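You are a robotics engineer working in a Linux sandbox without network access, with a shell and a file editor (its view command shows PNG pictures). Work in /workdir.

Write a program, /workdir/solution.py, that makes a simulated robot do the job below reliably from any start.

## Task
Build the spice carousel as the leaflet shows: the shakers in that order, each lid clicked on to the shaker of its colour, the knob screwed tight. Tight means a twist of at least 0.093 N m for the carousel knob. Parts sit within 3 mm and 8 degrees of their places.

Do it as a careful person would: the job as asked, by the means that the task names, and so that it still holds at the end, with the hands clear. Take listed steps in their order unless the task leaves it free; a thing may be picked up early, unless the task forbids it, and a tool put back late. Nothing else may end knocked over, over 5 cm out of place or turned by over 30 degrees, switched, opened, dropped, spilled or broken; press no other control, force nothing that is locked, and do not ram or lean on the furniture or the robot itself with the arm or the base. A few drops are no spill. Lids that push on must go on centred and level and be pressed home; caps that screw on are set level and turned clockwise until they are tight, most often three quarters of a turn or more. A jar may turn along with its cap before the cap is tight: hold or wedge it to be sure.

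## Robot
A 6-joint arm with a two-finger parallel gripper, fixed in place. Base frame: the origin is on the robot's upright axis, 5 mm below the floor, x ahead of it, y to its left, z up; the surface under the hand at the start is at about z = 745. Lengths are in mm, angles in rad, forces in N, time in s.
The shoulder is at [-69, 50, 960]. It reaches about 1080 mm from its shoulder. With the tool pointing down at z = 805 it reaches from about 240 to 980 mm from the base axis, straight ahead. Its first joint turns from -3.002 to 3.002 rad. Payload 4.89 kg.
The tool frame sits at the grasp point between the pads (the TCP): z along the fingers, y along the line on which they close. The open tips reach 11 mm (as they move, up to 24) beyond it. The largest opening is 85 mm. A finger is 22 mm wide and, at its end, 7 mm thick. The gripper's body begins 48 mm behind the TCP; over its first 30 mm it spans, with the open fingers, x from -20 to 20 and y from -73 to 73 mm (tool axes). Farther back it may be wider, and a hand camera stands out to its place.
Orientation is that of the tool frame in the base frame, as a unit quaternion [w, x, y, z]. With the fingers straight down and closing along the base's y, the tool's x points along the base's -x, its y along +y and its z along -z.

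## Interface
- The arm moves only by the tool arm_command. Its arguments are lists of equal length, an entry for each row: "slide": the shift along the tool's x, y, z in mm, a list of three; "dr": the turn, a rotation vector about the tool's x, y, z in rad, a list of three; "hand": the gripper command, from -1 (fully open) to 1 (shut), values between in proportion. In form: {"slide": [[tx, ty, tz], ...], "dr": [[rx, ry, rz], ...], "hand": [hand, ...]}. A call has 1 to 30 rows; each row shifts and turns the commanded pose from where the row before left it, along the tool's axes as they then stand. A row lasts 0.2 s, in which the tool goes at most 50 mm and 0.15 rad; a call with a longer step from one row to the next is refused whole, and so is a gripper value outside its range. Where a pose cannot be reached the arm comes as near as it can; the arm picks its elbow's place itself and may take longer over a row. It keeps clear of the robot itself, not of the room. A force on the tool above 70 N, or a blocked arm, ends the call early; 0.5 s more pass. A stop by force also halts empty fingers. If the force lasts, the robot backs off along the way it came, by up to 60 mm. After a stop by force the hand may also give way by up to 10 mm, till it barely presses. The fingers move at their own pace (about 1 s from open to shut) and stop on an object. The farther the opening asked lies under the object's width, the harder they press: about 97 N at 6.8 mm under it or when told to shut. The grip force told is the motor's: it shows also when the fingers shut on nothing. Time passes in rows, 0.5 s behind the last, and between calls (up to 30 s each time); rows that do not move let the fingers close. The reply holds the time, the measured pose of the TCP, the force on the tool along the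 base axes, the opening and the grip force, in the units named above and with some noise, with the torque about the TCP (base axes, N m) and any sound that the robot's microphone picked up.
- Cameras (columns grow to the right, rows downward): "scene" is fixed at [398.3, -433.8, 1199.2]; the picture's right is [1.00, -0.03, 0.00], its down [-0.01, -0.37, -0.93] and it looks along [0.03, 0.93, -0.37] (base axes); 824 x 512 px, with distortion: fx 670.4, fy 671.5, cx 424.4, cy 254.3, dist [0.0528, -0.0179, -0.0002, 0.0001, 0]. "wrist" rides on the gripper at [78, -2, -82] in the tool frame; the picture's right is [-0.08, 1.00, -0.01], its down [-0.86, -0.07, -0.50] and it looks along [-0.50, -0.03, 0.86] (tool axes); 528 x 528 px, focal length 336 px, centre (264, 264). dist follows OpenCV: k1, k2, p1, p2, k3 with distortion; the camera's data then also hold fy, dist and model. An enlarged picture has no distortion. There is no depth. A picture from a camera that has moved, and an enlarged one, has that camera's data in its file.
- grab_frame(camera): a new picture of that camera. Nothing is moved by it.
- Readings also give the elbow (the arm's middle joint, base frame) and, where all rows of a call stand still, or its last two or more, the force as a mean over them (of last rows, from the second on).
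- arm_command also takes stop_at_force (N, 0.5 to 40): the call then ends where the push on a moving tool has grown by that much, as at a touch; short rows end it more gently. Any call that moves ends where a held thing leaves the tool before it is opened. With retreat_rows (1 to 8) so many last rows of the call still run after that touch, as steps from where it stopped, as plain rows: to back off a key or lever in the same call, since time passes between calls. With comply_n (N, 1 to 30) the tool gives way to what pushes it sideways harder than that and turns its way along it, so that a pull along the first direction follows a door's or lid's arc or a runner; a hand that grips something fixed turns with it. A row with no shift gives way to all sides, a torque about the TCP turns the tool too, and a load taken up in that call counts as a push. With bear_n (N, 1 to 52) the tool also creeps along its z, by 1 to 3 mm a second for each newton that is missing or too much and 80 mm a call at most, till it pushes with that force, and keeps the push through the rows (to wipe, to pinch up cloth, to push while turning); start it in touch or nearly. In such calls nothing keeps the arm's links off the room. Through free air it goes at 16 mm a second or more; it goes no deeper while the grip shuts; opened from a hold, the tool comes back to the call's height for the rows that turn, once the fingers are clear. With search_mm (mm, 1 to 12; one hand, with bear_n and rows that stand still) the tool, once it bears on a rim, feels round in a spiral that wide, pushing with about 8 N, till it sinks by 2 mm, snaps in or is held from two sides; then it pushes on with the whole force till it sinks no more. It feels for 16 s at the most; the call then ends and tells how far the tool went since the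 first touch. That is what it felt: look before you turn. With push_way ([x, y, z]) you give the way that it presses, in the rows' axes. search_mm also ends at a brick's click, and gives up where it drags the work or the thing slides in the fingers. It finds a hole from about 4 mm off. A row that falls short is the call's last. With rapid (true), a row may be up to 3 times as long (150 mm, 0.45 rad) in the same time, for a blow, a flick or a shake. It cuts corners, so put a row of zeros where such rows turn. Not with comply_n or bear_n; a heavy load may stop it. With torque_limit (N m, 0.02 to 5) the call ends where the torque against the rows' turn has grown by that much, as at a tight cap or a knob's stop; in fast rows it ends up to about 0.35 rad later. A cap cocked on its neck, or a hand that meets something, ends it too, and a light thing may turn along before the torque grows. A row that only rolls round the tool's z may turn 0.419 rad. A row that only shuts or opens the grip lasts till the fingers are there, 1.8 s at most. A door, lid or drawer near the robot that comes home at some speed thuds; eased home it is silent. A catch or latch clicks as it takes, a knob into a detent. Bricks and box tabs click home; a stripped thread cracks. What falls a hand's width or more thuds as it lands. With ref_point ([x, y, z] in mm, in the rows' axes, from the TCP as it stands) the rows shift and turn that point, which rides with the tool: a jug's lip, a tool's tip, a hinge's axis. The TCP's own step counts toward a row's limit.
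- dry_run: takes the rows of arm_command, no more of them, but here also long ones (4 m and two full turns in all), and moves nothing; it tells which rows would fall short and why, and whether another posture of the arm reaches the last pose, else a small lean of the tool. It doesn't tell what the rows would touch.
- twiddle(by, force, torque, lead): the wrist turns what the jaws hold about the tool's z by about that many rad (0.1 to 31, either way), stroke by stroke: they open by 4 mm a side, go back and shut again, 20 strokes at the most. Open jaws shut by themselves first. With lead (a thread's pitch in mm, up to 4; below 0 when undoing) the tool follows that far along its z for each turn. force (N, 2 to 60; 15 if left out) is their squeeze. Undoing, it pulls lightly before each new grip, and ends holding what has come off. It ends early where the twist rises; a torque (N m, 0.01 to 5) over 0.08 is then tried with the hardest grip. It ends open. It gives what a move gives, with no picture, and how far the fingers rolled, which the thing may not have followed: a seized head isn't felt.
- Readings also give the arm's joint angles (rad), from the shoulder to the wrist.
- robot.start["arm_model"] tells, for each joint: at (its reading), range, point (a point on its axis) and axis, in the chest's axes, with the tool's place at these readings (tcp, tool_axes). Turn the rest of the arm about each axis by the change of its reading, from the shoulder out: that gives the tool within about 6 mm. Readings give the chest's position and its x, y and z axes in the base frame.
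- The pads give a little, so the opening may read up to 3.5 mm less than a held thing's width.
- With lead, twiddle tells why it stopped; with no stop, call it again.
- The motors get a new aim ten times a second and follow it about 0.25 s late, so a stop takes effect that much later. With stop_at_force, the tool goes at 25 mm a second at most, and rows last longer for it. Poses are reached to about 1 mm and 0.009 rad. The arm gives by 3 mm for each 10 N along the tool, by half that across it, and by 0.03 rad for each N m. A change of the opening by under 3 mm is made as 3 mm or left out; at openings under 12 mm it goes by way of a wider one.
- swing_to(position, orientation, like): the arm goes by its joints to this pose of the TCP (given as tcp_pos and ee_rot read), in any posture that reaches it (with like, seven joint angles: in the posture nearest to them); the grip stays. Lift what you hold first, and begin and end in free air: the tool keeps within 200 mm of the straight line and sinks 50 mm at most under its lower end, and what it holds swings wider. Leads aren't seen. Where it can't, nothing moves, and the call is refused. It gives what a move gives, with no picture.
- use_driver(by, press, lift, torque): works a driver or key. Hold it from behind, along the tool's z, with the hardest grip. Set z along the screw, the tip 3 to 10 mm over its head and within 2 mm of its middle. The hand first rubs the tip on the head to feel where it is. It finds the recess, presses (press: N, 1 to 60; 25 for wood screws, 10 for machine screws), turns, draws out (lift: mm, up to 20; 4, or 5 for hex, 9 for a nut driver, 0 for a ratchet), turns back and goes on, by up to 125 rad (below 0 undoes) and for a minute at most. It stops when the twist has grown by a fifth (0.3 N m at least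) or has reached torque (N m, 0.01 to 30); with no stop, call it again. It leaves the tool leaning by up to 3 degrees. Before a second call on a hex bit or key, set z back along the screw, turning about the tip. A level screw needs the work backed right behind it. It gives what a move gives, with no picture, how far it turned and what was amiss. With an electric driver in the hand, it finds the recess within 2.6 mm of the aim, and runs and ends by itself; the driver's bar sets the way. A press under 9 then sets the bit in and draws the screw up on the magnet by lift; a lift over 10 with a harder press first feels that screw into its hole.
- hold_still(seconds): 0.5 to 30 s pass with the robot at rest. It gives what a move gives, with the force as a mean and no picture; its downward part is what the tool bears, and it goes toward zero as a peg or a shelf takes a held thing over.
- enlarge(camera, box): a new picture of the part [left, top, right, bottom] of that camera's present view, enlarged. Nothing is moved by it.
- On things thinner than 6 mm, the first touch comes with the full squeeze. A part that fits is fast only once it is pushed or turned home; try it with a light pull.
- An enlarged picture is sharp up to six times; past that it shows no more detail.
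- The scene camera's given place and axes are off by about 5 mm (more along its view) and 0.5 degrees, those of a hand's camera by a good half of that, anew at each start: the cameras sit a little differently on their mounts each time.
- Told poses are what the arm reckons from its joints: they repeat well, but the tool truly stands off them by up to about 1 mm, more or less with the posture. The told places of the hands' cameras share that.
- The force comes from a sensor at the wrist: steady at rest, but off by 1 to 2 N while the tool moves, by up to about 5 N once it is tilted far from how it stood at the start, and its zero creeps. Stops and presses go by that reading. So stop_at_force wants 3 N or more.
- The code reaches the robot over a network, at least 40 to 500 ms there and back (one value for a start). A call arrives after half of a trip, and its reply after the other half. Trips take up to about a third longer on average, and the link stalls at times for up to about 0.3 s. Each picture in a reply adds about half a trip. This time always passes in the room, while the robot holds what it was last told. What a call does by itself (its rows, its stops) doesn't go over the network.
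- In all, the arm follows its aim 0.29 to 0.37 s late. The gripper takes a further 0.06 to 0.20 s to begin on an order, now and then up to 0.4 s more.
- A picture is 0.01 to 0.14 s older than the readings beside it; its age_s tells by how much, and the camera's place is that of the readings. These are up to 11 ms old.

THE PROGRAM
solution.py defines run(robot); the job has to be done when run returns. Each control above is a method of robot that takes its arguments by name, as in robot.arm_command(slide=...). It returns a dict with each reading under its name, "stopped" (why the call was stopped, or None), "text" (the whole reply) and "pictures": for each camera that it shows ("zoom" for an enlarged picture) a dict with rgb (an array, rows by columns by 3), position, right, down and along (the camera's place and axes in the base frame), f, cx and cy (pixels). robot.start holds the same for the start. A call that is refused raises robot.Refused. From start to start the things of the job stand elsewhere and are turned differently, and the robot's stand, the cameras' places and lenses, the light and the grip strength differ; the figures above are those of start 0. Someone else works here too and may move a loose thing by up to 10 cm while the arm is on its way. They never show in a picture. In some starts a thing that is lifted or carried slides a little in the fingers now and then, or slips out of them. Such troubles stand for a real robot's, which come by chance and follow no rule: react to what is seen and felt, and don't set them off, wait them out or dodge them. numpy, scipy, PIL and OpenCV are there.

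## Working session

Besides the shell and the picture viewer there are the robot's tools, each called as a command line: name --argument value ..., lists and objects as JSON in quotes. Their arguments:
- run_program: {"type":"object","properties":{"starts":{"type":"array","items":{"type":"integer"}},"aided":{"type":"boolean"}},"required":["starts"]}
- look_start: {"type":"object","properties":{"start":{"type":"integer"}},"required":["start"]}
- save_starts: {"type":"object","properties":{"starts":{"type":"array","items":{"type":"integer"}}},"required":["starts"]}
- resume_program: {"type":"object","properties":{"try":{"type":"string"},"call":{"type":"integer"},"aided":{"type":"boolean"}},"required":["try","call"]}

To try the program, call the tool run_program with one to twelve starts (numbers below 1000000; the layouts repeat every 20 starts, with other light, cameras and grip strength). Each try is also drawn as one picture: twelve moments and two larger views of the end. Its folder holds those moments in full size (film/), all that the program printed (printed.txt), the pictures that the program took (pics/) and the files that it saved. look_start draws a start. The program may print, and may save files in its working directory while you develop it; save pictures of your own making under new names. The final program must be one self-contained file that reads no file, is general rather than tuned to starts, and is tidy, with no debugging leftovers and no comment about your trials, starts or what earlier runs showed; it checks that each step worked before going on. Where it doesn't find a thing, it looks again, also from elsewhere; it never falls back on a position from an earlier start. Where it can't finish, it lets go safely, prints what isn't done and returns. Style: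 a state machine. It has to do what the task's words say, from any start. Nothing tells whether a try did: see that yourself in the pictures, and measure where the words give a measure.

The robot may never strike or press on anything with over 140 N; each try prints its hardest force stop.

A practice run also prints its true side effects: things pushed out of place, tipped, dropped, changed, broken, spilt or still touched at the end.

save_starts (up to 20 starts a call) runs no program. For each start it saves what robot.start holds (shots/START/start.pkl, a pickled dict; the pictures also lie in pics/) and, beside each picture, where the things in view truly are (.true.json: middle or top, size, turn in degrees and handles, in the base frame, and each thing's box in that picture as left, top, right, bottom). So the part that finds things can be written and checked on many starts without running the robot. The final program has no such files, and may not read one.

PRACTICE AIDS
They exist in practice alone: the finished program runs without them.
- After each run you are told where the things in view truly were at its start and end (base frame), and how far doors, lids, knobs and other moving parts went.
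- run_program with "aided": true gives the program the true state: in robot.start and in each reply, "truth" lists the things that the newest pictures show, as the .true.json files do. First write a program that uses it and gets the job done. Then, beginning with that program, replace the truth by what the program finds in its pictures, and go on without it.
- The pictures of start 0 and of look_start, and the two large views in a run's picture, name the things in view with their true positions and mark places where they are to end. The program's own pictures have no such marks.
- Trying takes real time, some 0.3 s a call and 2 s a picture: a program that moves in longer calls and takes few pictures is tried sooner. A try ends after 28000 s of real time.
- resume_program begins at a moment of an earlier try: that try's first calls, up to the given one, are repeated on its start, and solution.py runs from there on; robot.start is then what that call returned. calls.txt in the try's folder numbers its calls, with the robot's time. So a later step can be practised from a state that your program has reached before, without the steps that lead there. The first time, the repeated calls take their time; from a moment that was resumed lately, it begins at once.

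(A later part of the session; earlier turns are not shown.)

```bash
cd /workdir && cat src/20_vision.py
```

```text
# ------------------------------------------------------------------ vision

def sample(image, uv):
    """Bilinear samples of image at pixel places uv (any shape by 2)."""
    grid = np.asarray(uv, np.float32).reshape(len(uv), -1, 2)
    values = cv2.remap(image, grid, None, cv2.INTER_LINEAR, borderMode=cv2.BORDER_REPLICATE)
    return values.reshape(uv.shape[:-1] + image.shape[2:])


class View:
    """A picture of the wrist camera, with the camera's place and a mask of the hand."""

    def __init__(self, picture, mount_error):
        self.rgb = picture["rgb"]
        axes = np.column_stack([picture["right"], picture["down"], picture["along"]])
        self.told = Pose(picture["position"], Rotation.from_matrix(axes).as_matrix())
        self.camera = self.told @ mount_error
        self.f = picture["f"]
        self.c = np.array([picture["cx"], picture["cy"]]) - 0.5
        self.free = np.zeros(self.rgb.shape[:2], np.uint8)
        self.free[3:-3, 3:-3] = 1
        smooth = cv2.GaussianBlur(self.rgb.astype(np.float32), (0, 0), 0.9)
        tone = np.log(smooth + 0.25 * np.median(smooth) + 5)
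        self.tone = tone - 0.55 * tone.mean(axis=2, keepdims=True)

    def project(self, points):
        local = (points - self.camera.p) @ self.camera.R
        return self.c + self.f * local[..., :2] / np.maximum(local[..., 2:], 1.0)

    def shows(self, uv):
        size = np.array(self.free.shape[::-1]) - 1
        at = np.clip(np.round(uv), 0, size).astype(int)
        return self.free[at[..., 1], at[..., 0]] > 0

    def hide(self, points):
        """Masks what lies behind the convex body with these corners."""
        uv = np.clip(self.project(points), -5000, 5000).astype(np.int32)
        cv2.fillConvexPoly(self.free, cv2.convexHull(uv), 0)

    def pixel_size(self, point):
        return float(np.linalg.norm(point - self.camera.p) / self.f)

    def grain(self):
        """For each pixel, the doubled angle of its edge's normal (cosine, sine), and whether it is unmasked."""
        gx, gy = (cv2.Sobel(self.tone, cv2.CV_32F, i, 1 - i, scale=0.125) for i in (1, 0))
        field = np.dstack([(gx * gx - gy * gy).sum(axis=2), 2 * (gx * gy).sum(axis=2)])
        power = np.linalg.norm(field, axis=2)
        field /= (0.75 * power + 0.25 * cv2.dilate(power, np.ones((5, 5))) + 0.028 ** 2)[..., None]
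        return np.dstack([cv2.GaussianBlur(field, (0, 0), 0.6), np.ones_like(power)]) * self.free[..., None]


class EdgeMatch:
    """For each outline point of a shape, the nearest clear edge across it in one view."""

    def __init__(self, view, shape, pose, scale, reach):
        self.pixel = view.pixel_size(pose.p)
        points, tangents, weight = shape.outline(pose, scale, view.camera.p, max(1.2, 2.0 * self.pixel))
        uv = view.project(points)
        along = unit(view.project(points + 0.1 * tangents) - uv)
        normal = np.column_stack([along[:, 1], -along[:, 0]])
        width = max(reach / self.pixel, 1.2)
        seen = view.shows(uv)
        self.whole = weight.sum()
        self.points, self.normal, self.weight = points[seen], normal[seen], weight[seen]
        self.offset = self.strength = np.zeros(0)
        if not seen.any():
            return
        steps = np.linspace(-1, 1, 2 * int(min(1.5 * width, 40)) + 7) * (1.5 * width + 2)
        line = uv[seen, None] + steps[:, None] * self.normal[:, None]
        across, aside = 0.8 * self.normal[:, None], 1.2 * along[seen, None]
        across = across * max(1.0, steps[1] - steps[0])
        a, b, c, d = (sample(view.tone, line + i * across + j * aside) for i in (1, -1) for j in (1, -1))
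        edge = (np.linalg.norm(a + b - c - d, axis=2) - 0.7 * np.linalg.norm(a - b + c - d, axis=2)) / 2
        edge = np.maximum(edge, 0) * view.shows(line)
        left, middle, right = edge[:, :-2], edge[:, 1:-1], edge[:, 2:]
        merit = np.sqrt(middle) * np.exp(-0.5 * (steps[1:-1] / width) ** 2) * (middle >= left) * (middle > right)
        best = (np.arange(len(edge)), merit.argmax(axis=1))
        bend = np.maximum(2 * middle[best] - left[best] - right[best], 1e-9)
        fine = np.clip(0.5 * (right[best] - left[best]) / bend, -0.5, 0.5)
        self.offset = steps[1:-1][best[1]] + fine * (steps[1] - steps[0])
        self.strength = (merit[best] > 0) * middle[best] ** 2 / (middle[best] ** 2 + 0.04 ** 2)

    def support(self):
        """Summed weight of the points that lie on an edge."""
        tolerance = 0.7 + 0.25 / self.pixel
        return float(np.sum(self.weight * self.strength * np.exp(-0.5 * (self.offset / tolerance) ** 2)))

    def equations(self, view, pose, scale, reach):
        """Weighted rows for a change of [place, turn, scale, camera's place, camera's turn]."""
        local = (self.points - view.camera.p) @ view.camera.R
        depth = local[:, 2:]
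        slope = np.column_stack([self.normal, -np.sum(self.normal * local[:, :2] / depth, axis=1)]) * view.f / depth
        pull, arm = slope @ view.camera.R.T, self.points - pose.p
        rows = np.column_stack([pull, np.cross(arm, pull) @ pose.R, np.sum(arm * pull, axis=1) / scale,
                                -slope, np.cross(slope, local)])
        spread = max(0.6 * reach / self.pixel, 0.6)
        trust = np.sqrt(self.weight * self.strength) / (1 + (self.offset / spread) ** 2) / (3 * spread)
        return rows * trust[:, None], self.offset * trust


def fit_shape(shape, pose, scale, views, reaches, play=(20.0, 20.0, 20.0), tilt_play=0.3, frame=None):
    """Moves pose until the shape's outline lies on the edges of all views.

    reaches are the search widths of the rounds. play (along the axes of frame)
    and tilt_play say how far from the given pose the part is expected to be.
    Returns the pose and the share of the visible outline that lies on edges.
    """
    first = pose
    frame = np.eye(3) if frame is None else frame
    stiff = np.zeros((6, 6))
    stiff[:3, :3] = frame.T / np.array(play)[:, None]
    stiff[3:, 3:] = np.diag([1 / tilt_play, 1 / tilt_play, 1.0 if shape.keyed else 1e3])
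    for reach in reaches:
        gone = np.concatenate([pose.p - first.p, rotvec_of(first.R.T @ pose.R)])
        systems = [EdgeMatch(v, shape, pose, scale, reach).equations(v, pose, scale, reach) for v in views]
        rows = np.vstack([s[0][:, :6] for s in systems] + [stiff])
        step = np.linalg.lstsq(rows, np.concatenate([s[1] for s in systems] + [-stiff @ gone]), rcond=None)[0]
        pose = Pose(pose.p + step[:3], pose.R @ turn(step[3:]))
    return pose, fit_quality(shape, pose, scale, views)


def fit_quality(shape, pose, scale, views):
    matches = [EdgeMatch(view, shape, pose, scale, 0.5) for view in views]
    visible = sum(m.weight.sum() for m in matches)
    least = 0.4 * min(len(views), 3) * np.mean([m.whole for m in matches])
    return sum(m.support() for m in matches) / max(visible, least, 1e-6)


def share_in_view(shape, pose, scale, view):
    match = EdgeMatch(view, shape, pose, scale, 0.5)
    return match.weight.sum() / match.whole


def sweep(shape, attitude, scale, views, spots):
    """How well edges run along the outline of the shape, posed as attitude and moved to each spot (x, y)."""
    scores = np.zeros(len(spots))
    _, tiles = np.unique(np.floor(spots / 60), axis=0, return_inverse=True)
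    for members in ndimage.value_indices(tiles.ravel()).values():
        shifts = np.pad(spots[members], ((0, 0), (0, 1)))
        centre = shifts.mean(axis=0)
        pose, total, visible = attitude.moved(centre), 0.0, 0.0
        for view in views:
            near = view.project(pose.p + (shape.radius + 30) * np.vstack([np.eye(3), -np.eye(3)]))
            if not view.shows(near).any():
                continue
            points, tangents, weight = shape.outline(pose, scale, view.camera.p, 3.5)
            along = unit(view.project(points + 0.1 * tangents) - view.project(points))
            weight = weight / weight.sum()
            template = -weight[:, None] * np.column_stack([along[:, 0] ** 2 - along[:, 1] ** 2, 2 * along.prod(axis=1)])
            grain = sample(view.grain, view.project(points + (shifts - centre)[:, None]))
            total = total + np.einsum("spk,pk->s", grain[..., :2], template)
            visible = visible + grain[..., 2] @ weight
        scores[members] = total / np.maximum(visible, 0.75 * min(len(views), 2))
    return scores


def best_spots(spots, scores, apart, most, least=0.0):
    """Indices of the highest scores that lie at least apart from each other."""
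    scores, chosen = scores.copy(), []
    while len(chosen) < most and len(scores) and scores.max() > least:
        chosen.append(int(scores.argmax()))
        scores[np.linalg.norm(spots - spots[chosen[-1]], axis=1) < apart] = -np.inf
    return chosen


def grid(frame, across, along, step):
    """Spots (x, y) that cover a rectangle of frame's plane."""
    u, v = np.meshgrid(np.arange(*across, step), np.arange(*along, step))
    return frame(np.column_stack([u.ravel(), v.ravel(), np.zeros(u.size)]))[:, :2]


def disc_points(radius, height, inner=0.0):
    """Points spread evenly over a disc or annulus."""
    k = np.arange(60)
    r = np.sqrt(inner ** 2 + (radius ** 2 - inner ** 2) * (k + 0.5) / len(k))
    return np.column_stack([r * np.cos(2.4 * k), r * np.sin(2.4 * k), np.full(len(k), height)])


def colour_at(view, points):
    """The median colour at those of the points that the view shows; None if it shows too few."""
    uv = view.project(points)
    uv = uv[view.shows(uv)]
    return np.median(sample(view.rgb, uv), axis=0) if len(uv) > 0.4 * len(points) else None


def tint(rgb):
    """Red and blue against green, on a scale that does not depend on brightness."""
    red, green, blue = np.log(np.asarray(rgb, float).T + 7)
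    return np.array([red - green, blue - green]).T


def find_foot(view, frame, height):
    """The pale, colourless disc in one overview, with its quality; its height is only as good as the scale."""
    shape, spots, found = Shape(77.6, FOOT_TOP, [FOOT_DISC]), grid(frame, (-400, 400), (-200, 400), 4.0), []
    for z in height + np.array([-30, 0, 30]):
        for i in best_spots(spots, sweep(shape, Pose([0, 0, z]), 0.97, [view], spots), 40, 3, 0.1):
            pose, quality = fit_shape(shape, Pose([*spots[i], z]), 0.97, [view], [5, 4, 3, 2, 2], (20, 20, 40), 1e-3)
            face = colour_at(view, pose(disc_points(65, FOOT_TOP)))
            around = colour_at(view, pose(disc_points(110, 0, inner=90)))
            if quality > 0.3 and face is not None and around is not None and np.diff(tint(face) - tint(around)) > 0.15:
                found.append((pose, quality))
    return max(found, key=lambda f: f[1], default=(None, 0.0))


def calibrate(views, foot, ray):
    """Fits the foot's place, the kit's scale and the wrist camera's mounting error to views from all round.

    The foot is known to lie near the given pose, but less well along ray.
    """
    shape, scale, error = SHAPES["foot"], 0.97, Pose([0, 0, 0])
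    foot = max((fit_shape(shape, foot.moved(d * ray), scale, views, [8, 6, 4, 3, 2], tilt_play=1e-3)
                for d in range(-48, 49, 12)), key=lambda fit: fit[1])[0]
    free = [0, 1, 2, 6, 7, 8, 9, 10, 11, 12]
    stiff = np.diag([1e-3] * 3 + [10.0] + [0.3] * 3 + [200.0] * 3)
    for reach in (8, 6, 5, 4, 3, 3, 2, 2, 1.5, 1.5, 1, 1, 1, 0.7, 0.7, 0.5, 0.5, 0.5):
        gone = np.concatenate([np.zeros(3), [scale - 0.97], error.p, rotvec_of(error.R)])
        systems = [EdgeMatch(v, shape, foot, scale, reach).equations(v, foot, scale, reach) for v in views]
        rows = np.vstack([s[0][:, free] for s in systems] + [stiff])
        step = np.linalg.lstsq(rows, np.concatenate([s[1] for s in systems] + [-stiff @ gone]), rcond=None)[0]
        foot, scale, error = foot.moved(step[:3]), scale + step[3], error @ Pose(step[4:7], turn(step[7:]))
        for view in views:
            view.camera = view.told @ error
    return foot, scale, error, min(fit_quality(shape, foot, scale, [view]) for view in views)


def edge_strength(views, lines, across):
    """The mean step in tone across each of these lines of points, toward across, over all views."""
    total, count = 0.0, 1e-6
    for view in views:
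        uv = view.project(lines)
        step = sample(view.tone, view.project(lines + across)) - sample(view.tone, view.project(lines - across))
        seen = view.shows(uv)
        total = total + (np.clip(step, -0.25, 0.25) * seen[..., None]).sum(axis=1)
        count = count + seen.sum(axis=1)
    return np.linalg.norm(total, axis=1) / count


def find_board(views, foot):
    """The board's frame (at the foot, y away from the robot) and its bounds (left, right, front, back)."""
    def edge(frame, side, distances, half_length):
        out = frame.R @ side
        lines = frame.p + distances[:, None, None] * out + np.linspace(-1, 1, 90)[:, None] * half_length * np.cross(UP, out)
        strength = edge_strength(views, lines, 2.0 * out)
        return strength.max(), distances[strength.argmax()]

    short, long = np.arange(100.0, 220.0), np.arange(260.0, 420.0)
    frames = [Pose(foot.p, turn(UP * (bearing(foot.p) - np.pi / 2 + a))) for a in np.arange(-0.45, 0.45, 0.008)]
    frame = max(frames, key=lambda f: edge(f, [0, -1, 0], short[::2], 280)[0] + edge(f, [0, 1, 0], short[::2], 280)[0])
    return frame, np.array([-edge(frame, [-1, 0, 0], long, 120)[1], edge(frame, [1, 0, 0], long, 120)[1],
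                            -edge(frame, [0, -1, 0], short, 280)[1], edge(frame, [0, 1, 0], short[:48], 320)[1]])
```

```bash
cd /workdir && cat src/22_find.py
```

```text
def colour_costs(shade):
    """How unlike each of COLOURS a tint is, once the light's own tint is taken out."""
    pure = np.array([(1.2, -0.1), (-0.5, -0.65), (0.22, -1.25), (0.02, 0.0), (-0.45, 0.6)])
    depth = np.clip(pure @ shade / np.sum(pure ** 2, axis=1), 0.55, 2.0)
    return np.linalg.norm(shade - depth[:, None] * pure, axis=1) / np.maximum(depth * np.linalg.norm(pure, axis=1), 1)


def name_colours(shades):
    """Gives each of five tints a colour of its own; None if one of them is unclear."""
    costs = np.array([colour_costs(shade) for shade in shades])
    rows, columns = linear_sum_assignment(costs)
    return [COLOURS[c] for c in columns] if costs[rows, columns].max() < 0.5 else None


def find_leaflet(view, frame):
    """The leaflet's frame (middle of its lower edge, y up the sheet), from its ruled lines."""
    share = np.linspace(0.03, 0.97, 24)
    ruling = np.array([(x, 7.5 + 262 * s, 0) for x in (-201.5, -101.5, 0, 101.5, 201.5) for s in share]
                      + [(403 * s - 201.5, y, 0) for y in (7.5, 94.5, 182.2, 269.7) for s in share])
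    grey = np.log(cv2.GaussianBlur(view.rgb.astype(np.float32).mean(axis=2), (0, 0), 0.7) + 10)
    ink = np.minimum(cv2.morphologyEx(grey, cv2.MORPH_BLACKHAT, np.ones((5, 5))), 0.15) * view.free
    ink = cv2.GaussianBlur(ink, (0, 0), 1.3) - cv2.GaussianBlur(ink, (0, 0), 4.5)

    def sheet(u, v, yaw, lean=30.0, z=-3.0):
        return frame @ Pose([u, v, z], turn(UP * np.radians(yaw)) @ turn([np.radians(90 - lean), 0, 0]))

    def misfit(numbers):
        return -sample(ink, view.project(sheet(*numbers)(ruling))).mean()

    guesses = []
    offsets = np.arange(-80, 81, 2.0)
    for v, yaw in itertools.product(np.arange(120, 200, 2.5), np.arange(-9, 9.1, 1.0)):
        lines = sheet(0, v, yaw)(ruling) + offsets[:, None, None] * frame.R[:, 0]
        scores = sample(ink, view.project(lines)).mean(axis=1)
        guesses.append((scores.max(), offsets[scores.argmax()], v, yaw))
    fits = []
    for guess in sorted(guesses)[-4:]:
        first = np.array([*guess[1:], 30.0, -3.0])
        fits.append(minimize(misfit, first, method="Nelder-Mead",
                             options={"initial_simplex": first + np.eye(6, 5), "xatol": 0.05}))
    best = min(fits, key=lambda fit: fit.fun)
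    dbg("leaflet", best.x, -best.fun * 100)
    return sheet(*best.x) if best.fun < -0.012 else None


def read_leaflet(view, sheet):
    """The colours in the order of steps 5 to 9, and those of the seats, anticlockwise from the front one."""
    def colours(places, radius):
        found = [colour_at(view, sheet(disc_points(radius, 0) + [x, y, 0])) for x, y in places]
        return None if any(rgb is None for rgb in found) else tint(found)

    paper = colours([(110, 280), (160, 280), (110, 15), (193, 15)], 3)
    steps = colours([(-112, 170.5), (-11, 170.5), (90, 170.5), (191.3, 170.3), (-112, 82)], 2.3)
    seats = colours([(151.3, 45) + 23 * heading(k * 2 * np.pi / 5 - np.pi / 2)[:2] for k in range(5)], 5)
    if paper is None or steps is None or seats is None:
        return None, None
    dbg("leaflet tints", (steps - np.median(paper, axis=0)).round(1).tolist(), (seats - np.median(paper, axis=0)).round(1).tolist())
    return name_colours(steps - np.median(paper, axis=0)), name_colours(seats - np.median(paper, axis=0))


def part_tint(part, scale, views):
    """The tint of a shaker's label, or of another part's upper face, in the views with the least glare."""
    tints = []
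    for view in views:
        eye = part.pose.inverse()(view.camera.p)
        sideways = np.hypot(eye[0], eye[1]) / np.linalg.norm(eye)
        if part.kind == "shaker" and sideways < 0.25:
            continue
        if part.kind == "shaker" or sideways > 0.9:
            low, high = (21, 42) if part.kind == "shaker" else (0.2 * part.shape.height, 0.6 * part.shape.height)
            points = np.array([part.shape.radius * heading(bearing(eye) + a) + h * UP
                               for a in np.linspace(-0.8, 0.8, 9) for h in np.linspace(low, high, 8)])
        else:
            points = disc_points(0.8 * part.shape.radius, part.shape.height * (eye[2] > 0), 0.45 * part.shape.radius)
        rgb = colour_at(view, part.pose(points * scale))
        if rgb is not None:
            tints.append(tint(rgb))
    if not tints:
        return None
    return np.median(tints, axis=0)


def busy_spots(views, spots, z):
    """Those of the spots that have sharp edges near them at about height z."""
    total, count = 0.0, 1e-6
    points = np.column_stack([spots, np.full(len(spots), z)])
    for view in views:
        blur = 16 * view.f / (view.camera.p[2] - z)
        field = view.grain[..., :2]
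        strong = field * (np.linalg.norm(field, axis=2, keepdims=True) > 0.4)
        mixed = (cv2.GaussianBlur(np.linalg.norm(strong, axis=2), (0, 0), blur)
                 - np.linalg.norm(cv2.GaussianBlur(strong, (0, 0), blur), axis=2))
        uv = view.project(points)
        seen = view.shows(uv)
        total, count = total + ndimage.map_coordinates(mixed, uv.T[::-1], order=0) * seen, count + seen
    return spots[total / count > 0.03]


def resting_poses(shape, scale, levels, tilt, frame):
    """The poses of a shape that rests at this tilt on one of the levels, with its middle over the origin."""
    half = 0.5 * shape.height * scale
    lift = half * abs(np.cos(tilt)) + shape.radius * scale * np.sin(tilt)
    turns = [frame.R @ turn(UP * yaw) @ turn([0, tilt, 0])
             for yaw in np.linspace(0, 2 * np.pi, 13 if 0 < tilt < np.pi else 1, endpoint=False)]
    return [Pose((level + lift) * UP - half * R[:, 2], R) for level in levels for R in turns]


def likely_poses(shape, attitudes, scale, views, spots, most, least):
    """The poses, each one of the attitudes on one of the spots, in which the shape best suits the views."""
    scores = np.array([sweep(shape, attitude, scale, views, spots) for attitude in attitudes])
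    return [attitudes[scores[:, i].argmax()].moved([*spots[i], 0])
            for i in best_spots(spots, scores.max(axis=0), 25, most, least)]


def find_turntable(views, spots, level, scale, frame):
    """The loose turntable, lying flat or else leaning on something; None if it is not seen."""
    round_parts, best = Shape(85.66, 65.5, [PLATE, HUB]), Part("turntable", None)
    for tilt in (0, 0.15, 0.3, 0.5, 0.75):
        attitudes = resting_poses(round_parts, scale, [level], tilt, frame)
        for guess in likely_poses(round_parts, attitudes, scale, views, spots, 3, 0.08):
            pose, quality = fit_loose("turntable", guess, scale, views)
            if quality > best.quality:
                best = Part("turntable", pose, quality)
        if best.quality > 0.4:
            break
    return best if best.quality > 0.3 else None


def fit_part(shape, pose, scale, views, reaches=NARROWING, **freedom):
    """Like fit_shape, but a turntable's seats may stand at any angle."""
    if shape.keyed:
        spun = [Pose(pose.p, pose.R @ turn(UP * a)) for a in np.arange(-0.5, 0.5, 1 / 32) * 2 * np.pi / 5]
        spun.sort(key=lambda p: -fit_shape(shape, p, scale, views, [2.0], **freedom)[1])
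        return max((fit_shape(shape, p, scale, views, reaches, **freedom) for p in spun[:2]), key=lambda fit: fit[1])
    return fit_shape(shape, pose, scale, views, reaches, **freedom)


def fit_base(base, scale, views):
    """Fits the carousel's foot, or the turntable on it, near where it stood."""
    return fit_part(base.shape, base.pose, scale, views, play=(3, 3, 1 if len(views) > 1 else 0.05), tilt_play=0.002)


def find_base(base, scale, views):
    """The likeliest pose of the carousel's foot or turntable after it has been pushed aside."""
    shape = Shape(base.shape.radius, base.shape.height, base.shape.surfaces[:2])
    shifts = grid(Pose([0, 0, 0]), (-130, 131), (-130, 131), 2.5)
    guesses = [base.pose.moved([*shifts[i], 0]) for i in best_spots(shifts, sweep(shape, base.pose, scale, views, shifts), 15, 4)]
    fits = [fit_base(Part(base.kind, guess), scale, views) for guess in guesses]
    return max(fits + [(base.pose, 0.2)], key=lambda fit: fit[1])[0]


def rate_fit(shape, pose, quality, scale, views):
    """A fit's merit among rivals, which also weighs what tells the two ends of a shaker or of a lid apart."""
    if shape is SHAPES["shaker"]:
        return 0.35 * quality + 0.65 * fit_quality(SHAKER_ENDS, pose, scale, views)
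    if shape is SHAPES["lid"]:
        for view in views:
            facing = -unit(view.camera.p - pose.p) @ pose.axis
            if facing > 0.15:
                quality += facing * (fit_quality(Shape(18.2, 10, [LID_MOUTH]), pose, scale, [view]) - 0.22) / len(views)
    return quality


def fit_loose(kind, pose, scale, views):
    """Fits a loose part that may lean on the board's edge or, if a lying shaker, point either way."""
    shape = SHAPES[kind]
    first, quality = fit_part(shape, pose, scale, views)
    fits = [(first, quality)]
    if kind == "shaker" and quality > 0.3:
        rivals = [first.moved(d * first.axis) for d in (-7, 7)]
        if first.tilt > 0.8:
            rivals.append(pivoted(first, 31.9 * scale, -first.axis))
        fits += [fit_shape(shape, rival, scale, views, NARROWING[3:]) for rival in rivals]
    elif kind == "turntable":
        fits.append(fit_part(shape, first, scale, views))
    elif kind != "shaker" and quality < 0.72:
        for side in np.vstack([pose.R.T[:2], -pose.R.T[:2]]):
            leaning = pivoted(pose, 0.7 * shape.height * scale, unit(pose.axis + 0.3 * side))
            fits.append(fit_shape(shape, leaning, scale, views, NARROWING))
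    return max(fits, key=lambda fit: rate_fit(shape, *fit, scale, views))


def fit_either_way(kind, pose, scale, views):
    """Like fit_loose, but the part may also lie the other way up."""
    shape, fits = SHAPES[kind], [fit_loose(kind, pose, scale, views)]
    if kind in ("knob", "shaker", "lid"):
        first = fits[0][0]
        fits += [fit_loose(kind, pivoted(first, share * shape.height * scale, -first.axis), scale, views)
                 for share in (0.28, 0.48)]
    dbg("   ways", [(round(np.degrees(f[0].tilt)), round(float(f[1]), 2), round(float(rate_fit(shape, *f, scale, views)), 2)) for f in fits])
    return max(fits, key=lambda fit: rate_fit(shape, *fit, scale, views) + 0.02 * fit[0].axis[2])


def sightings(views, spots, levels, scale, frame, lies):
    """Parts whose outlines fit the views; lies lists the kinds, each with the tilt that it may rest at."""
    found = []
    for kind, tilt in lies:
        shape = FILLED_SHAKER if kind == "shaker" else SHAPES[kind]
        for pose in likely_poses(shape, resting_poses(shape, scale, levels, tilt, frame), scale, views, spots, 16, 0.14):
            near = [view for view in views if view.shows(view.project(pose.p))]
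            if near:
                found.append(Part(kind, *fit_loose(kind, pose, scale, near)))
    return found


def has_bore(ring, scale, views):
    """Tells the ring from a lid by the hole in its middle."""
    return fit_shape(Shape(7.0, 9.8, [RING_BORE]), ring.pose, scale, views, [1.5, 1], (1, 1, 1), 1e-3)[1] > 0.3


def overlap(a, b, scale):
    return np.linalg.norm((a.middle(scale) - b.middle(scale)) * [1, 1, 0.4]) < 0.9 * (a.shape.radius + b.shape.radius)


def name_sightings(seen, wanted, scale):
    """Gives the wanted names to the best of these sightings, each a part with its costs of being each colour."""
    kept = []
    for part, costs in sorted(seen, key=lambda sight: -sight[0].quality):
        if not any(overlap(part, other, scale) for other, _ in kept):
            kept.append((part, costs))
    merit = np.zeros((len(wanted), len(kept)))
    for (i, name), (j, (part, costs)) in itertools.product(enumerate(wanted), enumerate(kept)):
        *colour, kind = name.split()
        if kind == part.kind:
            cost = costs[COLOURS.index(colour[0])] if colour else 0.0
            merit[i, j] = max(part.quality - 0.3 - 0.6 * max(cost - 0.1, 0), 0)
    return {wanted[i]: Part(kept[j][0].kind, kept[j][0].pose, kept[j][0].quality, *wanted[i].split()[:-1])
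            for i, j in zip(*linear_sum_assignment(-merit)) if merit[i, j] > 0}


def find_small_parts(views, spots, levels, scale, frame, cast, wanted, doubt):
    """The wanted parts (by name) that the views show. Rarer ways to lie are tried while the first is missing.

    doubt tells for a sighting how much to take off its quality.
    """
    seen, parts = [], {}
    for stage, lies in enumerate(LIES):
        unsure = {name.split()[-1] for name in (wanted if stage < 2 else wanted[:1])
                  if name not in parts or parts[name].quality < SURE}
        for part in parts.values():
            if part.quality >= SURE:
                spots = spots[np.linalg.norm(spots - part.middle(scale)[:2], axis=1) > part.shape.radius + 12]
        lies = [(kind, tilt) for kind, tilt in lies if kind in unsure and len(spots)]
        for part in sightings(views, spots, levels, scale, frame, lies):
            near = [view for view in views if view.shows(view.project(part.middle(scale)))]
            part.quality -= doubt(part)
            if part.quality < SEEN or not near:
                continue
            if part.kind == "ring" and part.pose.tilt < 1:
                part.quality += 0.2 if has_bore(part, scale, near) else -0.2
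            shade = part_tint(part, scale, near)
            if shade is not None:
                seen.append((part, colour_costs(shade - cast)))
        parts = name_sightings(seen, wanted, scale)
    return parts


def fit_held(shape, tool, in_hand, scale, view):
    """The pose of a part between the pads, in the tool frame, and its quality. It may have slid or pivoted."""
    def fit(guess, play=10.0, tilt_play=0.2, reaches=NARROWING + (0.3,)):
        pose, quality = fit_part(shape, tool @ guess, scale, [view], reaches,
                                 play=(play, 1.0, play), tilt_play=tilt_play, frame=tool.R)
        ends = np.outer([0, shape.height], UP)
        strayed = np.linalg.norm(pose(ends) - (tool @ centred)(ends), axis=1).max()
        return rate_fit(shape, pose, quality, scale, [view]) - 0.005 * strayed, tool.inverse() @ pose, quality

    centred = pivoted(in_hand, 0.5 * shape.height, unit(in_hand.axis * [1, 0, 1]))
    centred = Pose(centred.p * [1, 0, 1], centred.R)
    kept, free = fit(centred, 0.5, 0.004, (1.5, 1, 0.7, 0.5, 0.3)), fit(centred)
    dbg("   held kept", kept[1].p, kept[1].axis * 57.3, kept[0], "free", free[1].p, free[1].axis * 57.3, free[0])
    if kept[0] < max(0.6, free[0] - 0.06):
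        down = -tool.R[2]
        guesses = [pivoted(centred, 0.5 * shape.height, turn([0, a, 0]) @ centred.axis).moved(d * down)
                   for d in (-7, 0, 6, 11, 17) for a in (-0.3, 0, 0.3)]
        free = max([free] + [fit(guess) for guess in guesses], key=lambda rival: rival[0])
    return (free if free[0] > kept[0] + 0.06 else kept)[1:]
```

```bash
cd /workdir && cat src/40_plan.py
```

```text
# ---------------------------------------------------------------- planning

RING_LEAN = 0.48  # the hand leans so that the spindle passes beside its palm
STEEPEST_LEAN = 1.2  # a part that is held with more can't be set down upright
STANDING_LEANS = (0.0, 0.2, 0.35, 0.5, 0.65, 0.8, 0.95, 1.08)
LAYING_LEANS = (1.35, 1.57, 1.8, 2.05, 2.35)


@functools.lru_cache(maxsize=None)
def hand_spheres(width):
    """Rows of (x, y, z, radius) on the gripper's surface; all but the fingers' ends get a margin."""
    rows = []
    for index, (low, high) in enumerate(hand_boxes(width)):
        step, margin = (6, 0.0) if index < 6 else (14, 3.0)
        points = np.array(list(itertools.product(*(np.linspace(a, b, int((b - a) / step) + 2) for a, b in zip(low, high)))))
        outside = (np.isclose(points, low) | np.isclose(points, high)).any(axis=1)
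        rows.append(np.pad(points[outside], ((0, 0), (0, 1)), constant_values=margin))
    return np.vstack(rows)


def cylinders(kind):
    """Rows of (x, y, radius, height): upright cylinders that hold a part between them."""
    seats = [(*seat.centre[:2], 25.6, SEAT_RIM) for seat in SEATS]
    special = {"turntable": [(0, 0, 85.7, SEAT_FLOOR), (0, 0, HUB_RADIUS, 65.5)] + seats,
               "foot": [(0, 0, 77.6, FOOT_TOP), (0, 0, 5.0, SPINDLE_TOP)],
               "shaker": [(0, 0, 21.5, 56.0), (0, 0, 18.0, 66.6)]}
    return np.array(special.get(kind, [(0, 0, SHAPES[kind].radius, SHAPES[kind].height)]))


def hull_points(radius, height):
    return np.array([radius * heading(a) + h * UP for a in np.arange(16) * np.pi / 8 for h in (0, height)])


@functools.lru_cache(maxsize=None)
def skin_points(kind):
    """Points all over the body of a part, close enough that the spindle can't pass between them."""
    return np.array([r * heading(a) + (x, y, h) for x, y, radius, height in cylinders(kind)
                     for r in np.linspace(radius, 0, int(radius / 8) + 2)
                     for a in np.linspace(0, 2 * np.pi, int(0.8 * r) + 1)
                     for h in np.linspace(0, height, int(height / 12) + 2) if r == radius or h in (0, height)])


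def resting_lean(lean):
    """How the hand leans while it sets down a part that it holds with this lean from the part's axis.

    The wrist is kept well off the table, even if the part then has to rock upright by itself.
    """
    return np.clip(lean, -0.95, 0.95) if abs(lean) <= STEEPEST_LEAN else lean - np.sign(lean) * np.pi / 2


class World:
    """What is known of the table and the things on it, and which moves keep clear of them."""

    def __init__(self, arm, foot, scale):
        self.arm, self.scale = arm, scale
        self.frame = Pose(foot.p, turn(UP * (bearing(foot.p) - np.pi / 2)))
        self.bounds = np.array([-350.0, 350.0, -180.0, 140.0])
        self.sheet = self.frame @ Pose([0, 150, -3], turn([np.pi / 3, 0, 0]))
        self.cast = np.zeros(2)
        self.loose, self.built = {}, {"foot": Part("foot", foot)}
        self.mistaken = []  # sightings that did not hold from close by
        self.held = self.in_hand = None

    @property
    def board(self):
        return self.frame.p[2]

    @property
    def centre(self):
        return self.built["foot"].pose.p

    @property
    def base(self):
        """The big part by which the carousel is followed."""
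        return self.built.get("turntable", self.built["foot"])

    def things(self):
        return [*self.built.values(), *self.loose.values()]

    def headroom(self, point):
        """The height above which hand and load are clear of what may stand near point."""
        return self.board + (150 if level_distance(point, self.centre) < 100 else 82)

    def shift_carousel(self, pose):
        """Moves all that is built along with the base, which is now at pose."""
        base = self.base
        spin = turn(rotvec_of(pose.R @ base.pose.R.T) * UP)
        shift = Pose(at_height(pose.p, base.pose.p[2]), spin) @ Pose(-base.pose.p)
        for part in self.built.values():
            part.pose = shift @ part.pose

    def match_shakers(self, views):
        """The turntable looks the same every fifth of a turn; the shakers on it tell how it really stands."""
        def misfit(pose):
            total = 0.1 * np.linalg.norm(pose.R - self.base.pose.R)
            for shaker in (part for part in self.built.values() if part.kind == "shaker"):
                guess = pose @ self.base.pose.inverse() @ shaker.pose
                seen = Part("shaker", *fit_shape(shaker.shape, guess, self.scale, views, (2, 1), (1, 1, 1), 1e-3))
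                shade = part_tint(seen, self.scale, views)
                cost = 0.5 if shade is None else colour_costs(shade - self.cast)[COLOURS.index(shaker.colour)]
                total += min(cost, 0.7) - seen.quality
            return total

        dbg("match", np.array([misfit(pose) for pose in fifths(self.base.pose)]))
        self.shift_carousel(min(fifths(self.base.pose), key=misfit))

    def doubt(self, part):
        """How much speaks against a sighting: a like part is built in there, or one was sought there in vain."""
        def count(others):
            return sum(other.kind == part.kind and np.linalg.norm(other.middle(self.scale) - part.middle(self.scale)) < 11
                       for other in others)

        return count(self.built.values()) + 0.12 * count(self.mistaken)

    def search_carousel(self, views, name, home):
        """Looks in these views of the carousel for a part that has fallen on to it, perhaps right into its home."""
        spots = grid(Pose(self.centre), (-104, 105), (-104, 105), 2.0)
        if name == "turntable":
            found = [find_turntable(views, spots, level, self.scale, self.frame) for level in (home[2], self.board)]
        else:
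            tops = [thing.pose.p[2] + self.scale * cylinders(thing.kind)[:, 3] for thing in self.built.values()]
            levels = np.concatenate([[home[2] + 2], *tops])
            levels = levels[best_spots(levels[:, None], np.ones(len(levels)), 4, 12)]
            found = find_small_parts(views, spots, levels, self.scale, self.frame, self.cast, [name], self.doubt).values()
        dbg("on carousel", [(p.middle(self.scale).round(), round(np.degrees(p.pose.tilt)), round(p.quality, 2)) for p in found if p])
        for part in found:
            if part and (name not in self.loose or part.quality > self.loose[name].quality):
                self.loose[name] = part

    def map_parts(self, views, wanted):
        """Replaces what is known of the loose parts by what these overviews show."""
        paper = [colour_at(view, self.sheet(disc_points(4, 0) + [x, 20, 0])) for view in views for x in (-190, -10, 112)]
        if any(rgb is not None for rgb in paper):
            self.cast = np.median([tint(rgb) for rgb in paper if rgb is not None], axis=0)
        spots = busy_spots(views, grid(self.frame, (-480, 750), (-400, 330), 3.0), self.board + 15)
        u, v, _ = self.frame.inverse()(np.pad(spots, ((0, 0), (0, 1)))).T
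        sheet = self.frame.inverse()(self.sheet.p)
        spots = spots[(np.linalg.norm(spots - self.centre[:2], axis=1) > 85) & ((np.abs(u - sheet[0]) > 215) | (v < sheet[1]))]
        self.loose = {}
        if "turntable" in wanted:
            turntable = find_turntable(views, spots, self.board, self.scale, self.frame)
            if turntable:
                self.loose["turntable"] = turntable
                spots = spots[np.linalg.norm(spots - turntable.pose.p[:2], axis=1) > 88]
        self.loose.update(find_small_parts(views, spots, (self.board, self.board - BOARD_THICKNESS), self.scale, self.frame,
                                           self.cast, [name for name in wanted if name != "turntable"], self.doubt))
        dbg("map", "; ".join(f"{n} {p.middle(self.scale).round()} t{np.degrees(p.pose.tilt):.0f} q{p.quality:.2f}" for n, p in self.loose.items()), "MISSING" * (len(wanted) - len(self.loose)))

    def on_board(self, points, margin=0.0):
        u, v, _ = self.frame.inverse()(points).T
        left, right, front, back = self.bounds
        return (u > left + margin) & (u < right - margin) & (v > front + margin) & (v < back - margin)

    def room(self, spheres, ignore=None):
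        """The least distance of these spheres from the things, the leaflet and the wall behind it."""
        points = spheres[:, :3]
        beside_sheet = np.abs(self.sheet.inverse()(points) - [0, 150, -90]) - [215, 155, 95]
        gaps = [np.linalg.norm(np.maximum(beside_sheet, 0), axis=1), 160 - (points - self.sheet.p) @ self.frame.R[:, 1]]
        for thing in self.things():
            if not ignore or thing.name != ignore.name:
                x, y, z = ((points - thing.pose.p) @ thing.pose.R).T
                for x0, y0, radius, height in cylinders(thing.kind) * self.scale:
                    out, over = np.hypot(x - x0, y - y0) - radius, np.abs(z - height / 2) - height / 2
                    gaps.append(np.hypot(np.maximum(out, 0), np.maximum(over, 0)) + np.minimum(np.maximum(out, over), 0))
        return float((np.min(gaps, axis=0) - spheres[:, 3]).min())

    def clearance(self, tool, width, ignore=None, with_load=False):
        """The room round hand and arm at this pose; minus infinity if out of reach or into the table."""
        links = self.arm.linkage.spheres(tool)
        if links is None:
            return -np.inf
        hand = hand_spheres(round(width))
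        spheres = [links, np.column_stack([tool(hand[:, :3]), hand[:, 3]])]
        if with_load and self.held:
            load = (tool @ self.in_hand)(skin_points(self.held.kind) * self.scale)
            spheres.append(np.pad(load, ((0, 0), (0, 1))))
        spheres = np.vstack(spheres)
        ground = self.board - BOARD_THICKNESS * ~self.on_board(spheres[:, :3], -1.0)
        if (spheres[:, 2] - spheres[:, 3] - ground).min() < -1.5:
            return -np.inf
        return self.room(spheres, ignore)

    def within_reach(self, tool):
        """The pose, drawn in toward the robot as far as it takes to reach it."""
        for pull in range(0, 400, 10):
            nearer = tool.moved(-pull * heading(bearing(tool.p)))
            if self.arm.linkage.spheres(nearer) is not None:
                return nearer
        return tool

    def underside(self, R):
        """How far the hand and its load reach below the TCP with these tool axes."""
        points = hand_spheres(round(self.arm.width))[:, :3]
        if self.held:
            points = np.vstack([points, self.in_hand(skin_points(self.held.kind) * self.scale)])
        return float(-(points @ R[2]).min())

    def route(self, goal):
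        """Waypoints to goal: up, across above the height of a shaker, and down."""
        start, width = self.arm.aim, self.arm.width
        if level_distance(start.p, goal.p) < 12 and np.linalg.norm(rotvec_of(start.R.T @ goal.R)) < 0.3:
            return [Pose(at_height(goal.p, max(start.p[2], goal.p[2])), goal.R), goal]
        swings = [align(-UP, end.axis) for end in (start, goal)]
        rolls = [wrap(bearing(-(swing.T @ end.R)[:, 0]) - bearing(end.p)) for swing, end in zip(swings, (start, goal))]
        halfway = (start.p + goal.p) / 2
        middle = Pose(halfway, turn(sum(rotvec_of(s) for s in swings) / 2) @ tool_down(bearing(halfway) + np.mean(rolls)))
        for height in range(80, 330, 20):
            raised = []
            for end in (start, middle, goal):
                z = max(end.p[2], self.board + height + self.underside(end.R))
                raised.append(self.within_reach(Pose(at_height(end.p, z), end.R)))
            legs = zip([start] + raised, raised + [goal], (0.5, 12.0, 12.0, 0.5))
            if all(self.leg_is_clear(a, b, width, margin) for a, b, margin in legs):
                return [w for w, end in zip(raised, (start, None, goal))
                        if end is None or np.linalg.norm(w.p - end.p) > 1] + [goal]
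        raise Setback("there is no clear way for the arm")

    def leg_is_clear(self, a, b, width, margin):
        count = int(np.linalg.norm(b.p - a.p) / 20 + np.linalg.norm(rotvec_of(a.R.T @ b.R)) / 0.15)
        return all(self.clearance(a.toward(b, (i + 0.5) / count), width, with_load=True) > margin for i in range(count))

    def stance(self, point, yaw, distance, ahead, aside=0.0, lean=0.0):
        """A pose of the tool from which the camera sees point at that distance and at those angles."""
        R = tool_down(yaw, lean)
        ray = R @ unit([-np.tan(ahead), np.tan(aside), 1.0])
        return Pose(point - distance * ray - R @ self.arm.mount.p, R)

    def viewpoint(self, point, distance, ahead, aside):
        """Like stance, but leaning or backing off as far as reach and room demand."""
        for lean, farther in itertools.product((0.0, -0.1, -0.2, -0.3, -0.45, -0.6), (0, 30, 70, 120)):
            tool = self.stance(point, bearing(point), distance + farther, max(ahead + lean, 0.17), aside, lean)
            if self.clearance(tool, self.arm.width, with_load=True) > 15:
                return tool
        raise Setback("there is no place to look from")

    def girth(self, part):
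        return 2 * self.scale * (HUB_RADIUS if part.kind == "turntable" else part.shape.radius)

    def grasp_pose(self, part, closing, lean):
        """The tool's pose that holds the part across closing, leaning by lean from its axis."""
        low = {"turntable": 38.0, "shaker": 29.0, "ring": 1.4}.get(part.kind, 2.0) * self.scale
        height = low + 10 * abs(np.cos(lean)) + 11 * abs(np.sin(lean))
        if abs(lean) > STEEPEST_LEAN:
            whole = part.shape.height * self.scale
            height = whole - height if part.pose.tilt > 2.3 else whole / 2
        axis = part.pose.axis
        R = np.column_stack([np.cross(closing, -axis), closing, -axis]) @ turn([0, lean, 0])
        return Pose(part.pose.p + height * axis - (tip_reach(self.girth(part)) - 10) * R[:, 2], R)

    def hover_over(self, grasp):
        """The pose from which the fingers come down to grasp."""
        way = unit(UP - grasp.R[2, 1] * grasp.R[:, 1])
        rise = max(self.headroom(grasp.p) + self.underside(grasp.R) - grasp.p[2], 40)
        return grasp.moved(way * rise / way[2])

    def plan_grasp(self, part):
        """The best grasp as (tool pose, opening, direct). Unless direct, the part has to be set down and taken anew."""
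        fitting = [RING_LEAN if part.kind == "ring" else 0.0]
        for share, leans in itertools.product((0.0, 0.25, 0.45), (fitting, STANDING_LEANS, LAYING_LEANS)):
            direct = leans is fitting and share == 0
            grasp = self.best_grasp(part, leans, share * min(part.shape.height, 28), needs_rest=not direct)
            if grasp:
                return *grasp, direct
        raise Setback(f"there is no room to grasp the {part.name}")

    def best_grasp(self, part, leans, higher=0.0, needs_rest=False):
        """The roomiest grasp with one of these leans, as (tool pose, opening); None if there is none."""
        girth, axis = self.girth(part), part.pose.axis
        level = np.cross(axis, UP) if 0.05 < part.pose.tilt < 3.09 else self.frame.R[:, 0]
        level = unit(level - (level @ axis) * axis)
        ranked = []
        for angle, size, sign in itertools.product(np.arange(36) * np.pi / 18, leans, (1, -1)):
            closing = turn(axis * angle) @ level
            if abs(closing[2]) > 0.36 or (size == 0 and sign < 0):
                continue
            tool = self.grasp_pose(part, closing, sign * size).moved(higher * UP)
            slant = angle_between(tool.axis, -UP)
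            if slant < 1.1 and self.arm.linkage.spheres(self.hover_over(tool)) is not None:
                cost = 2 * self.awkwardness(tool) + 8 * slant ** 2 + 10 * resting_lean(size) ** 2 + 3 * (size > 1) + 15 * abs(closing[2])
                ranked.append((cost, sign * size, tool))
        best, best_merit, can_rest = None, -np.inf, {}
        for (cost, lean, tool), spare in itertools.product(sorted(ranked, key=lambda r: r[0]), (16.0, 8.0)):
            cost += 0.5 * (16 - spare)
            if 12 - cost <= best_merit or self.clearance(tool, girth + spare, part) <= 1:
                continue
            hover = self.hover_over(tool)
            room = min(self.clearance(tool, girth, part),
                       *(self.clearance(tool.toward(hover, s), girth + spare, part) for s in (0, 0.25, 0.5, 1)))
            merit = min(2 * room, 12) - cost
            if room > 1 and merit > best_merit:
                if lean not in can_rest:
                    can_rest[lean] = not needs_rest or self.plan_rest(part, tool.inverse() @ part.pose)
                if can_rest[lean]:
                    best, best_merit = (tool, girth + spare), merit
        return best

    def awkwardness(self, tool):
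        """How far the hand is rolled from having its camera on the robot's side."""
        return abs(wrap(bearing(-(align(-UP, tool.axis).T @ tool.R)[:, 0]) - bearing(tool.p)))

    def plan_placing(self, part, in_hand, places):
        """Of these poses of the part, the one that leaves the hand the most room to put it there and let go."""
        girth, best, best_merit = self.girth(part), None, -np.inf
        ranked = [(2 * self.awkwardness(place @ in_hand.inverse()), place) for place in places]
        for cost, place in sorted(ranked, key=lambda r: r[0]):
            if 10 - cost <= best_merit:
                break
            tool = place @ in_hand.inverse()
            room = min(self.clearance(tool.moved(rise * UP), girth + 10, part) for rise in (0, 30, 115))
            if room > 0 and min(room, 10) - cost > best_merit:
                best, best_merit = place, min(room, 10) - cost
        return best

    def free_spots(self, part):
        """A few places on the board, clear of everything else and in easy reach, where the part can be set down."""
        radius = max(part.shape.radius, part.shape.height / 2) * self.scale
        spots = grid(self.frame, self.bounds[:2], self.bounds[2:], 15.0)
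        spots = spots[self.on_board(np.pad(spots, ((0, 0), (0, 1))), min(radius + 15, 60))]
        room = np.min([np.linalg.norm(spots - thing.middle(self.scale)[:2], axis=1) - thing.shape.radius - radius
                       for thing in self.things() if thing.name != part.name], axis=0)
        merit = (np.minimum(room, 70) - 0.4 * np.maximum(np.abs(np.linalg.norm(spots, axis=1) - 640) - 80, 0)
                 - 0.06 * np.linalg.norm(spots - part.pose.p[:2], axis=1))
        merit[room < 12] = -np.inf
        return [at_height(spots[i], self.board) for i in best_spots(spots, merit, 70, 6, -200)]

    def plan_rest(self, part, in_hand):
        """Where to set the held part down: upright if the hold allows, else so on its side that it can be stood up."""
        lean = np.arctan2(in_hand.axis[0], -in_hand.axis[2])
        attitudes = [tool_down(yaw, resting_lean(lean)) @ in_hand.R for yaw in np.arange(16) * np.pi / 8]
        skin = skin_points(part.kind) * self.scale
        for spot in self.free_spots(part):
            places = [Pose(spot - at_height(R @ skin.mean(axis=0), (skin @ R[2]).min()), R) for R in attitudes]
            if abs(lean) <= STEEPEST_LEAN:
                place = self.plan_placing(part, in_hand, places)
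                if place:
                    return place
                continue
            away = unit(at_height(spot, 0))
            for place in sorted(places, key=lambda p: p.axis @ away + 0.4 * self.awkwardness(p @ in_hand.inverse())):
                if (self.plan_placing(part, in_hand, [place])
                        and self.best_grasp(Part(part.kind, place, colour=part.colour), [0.75])):
                    return place
        return None
```

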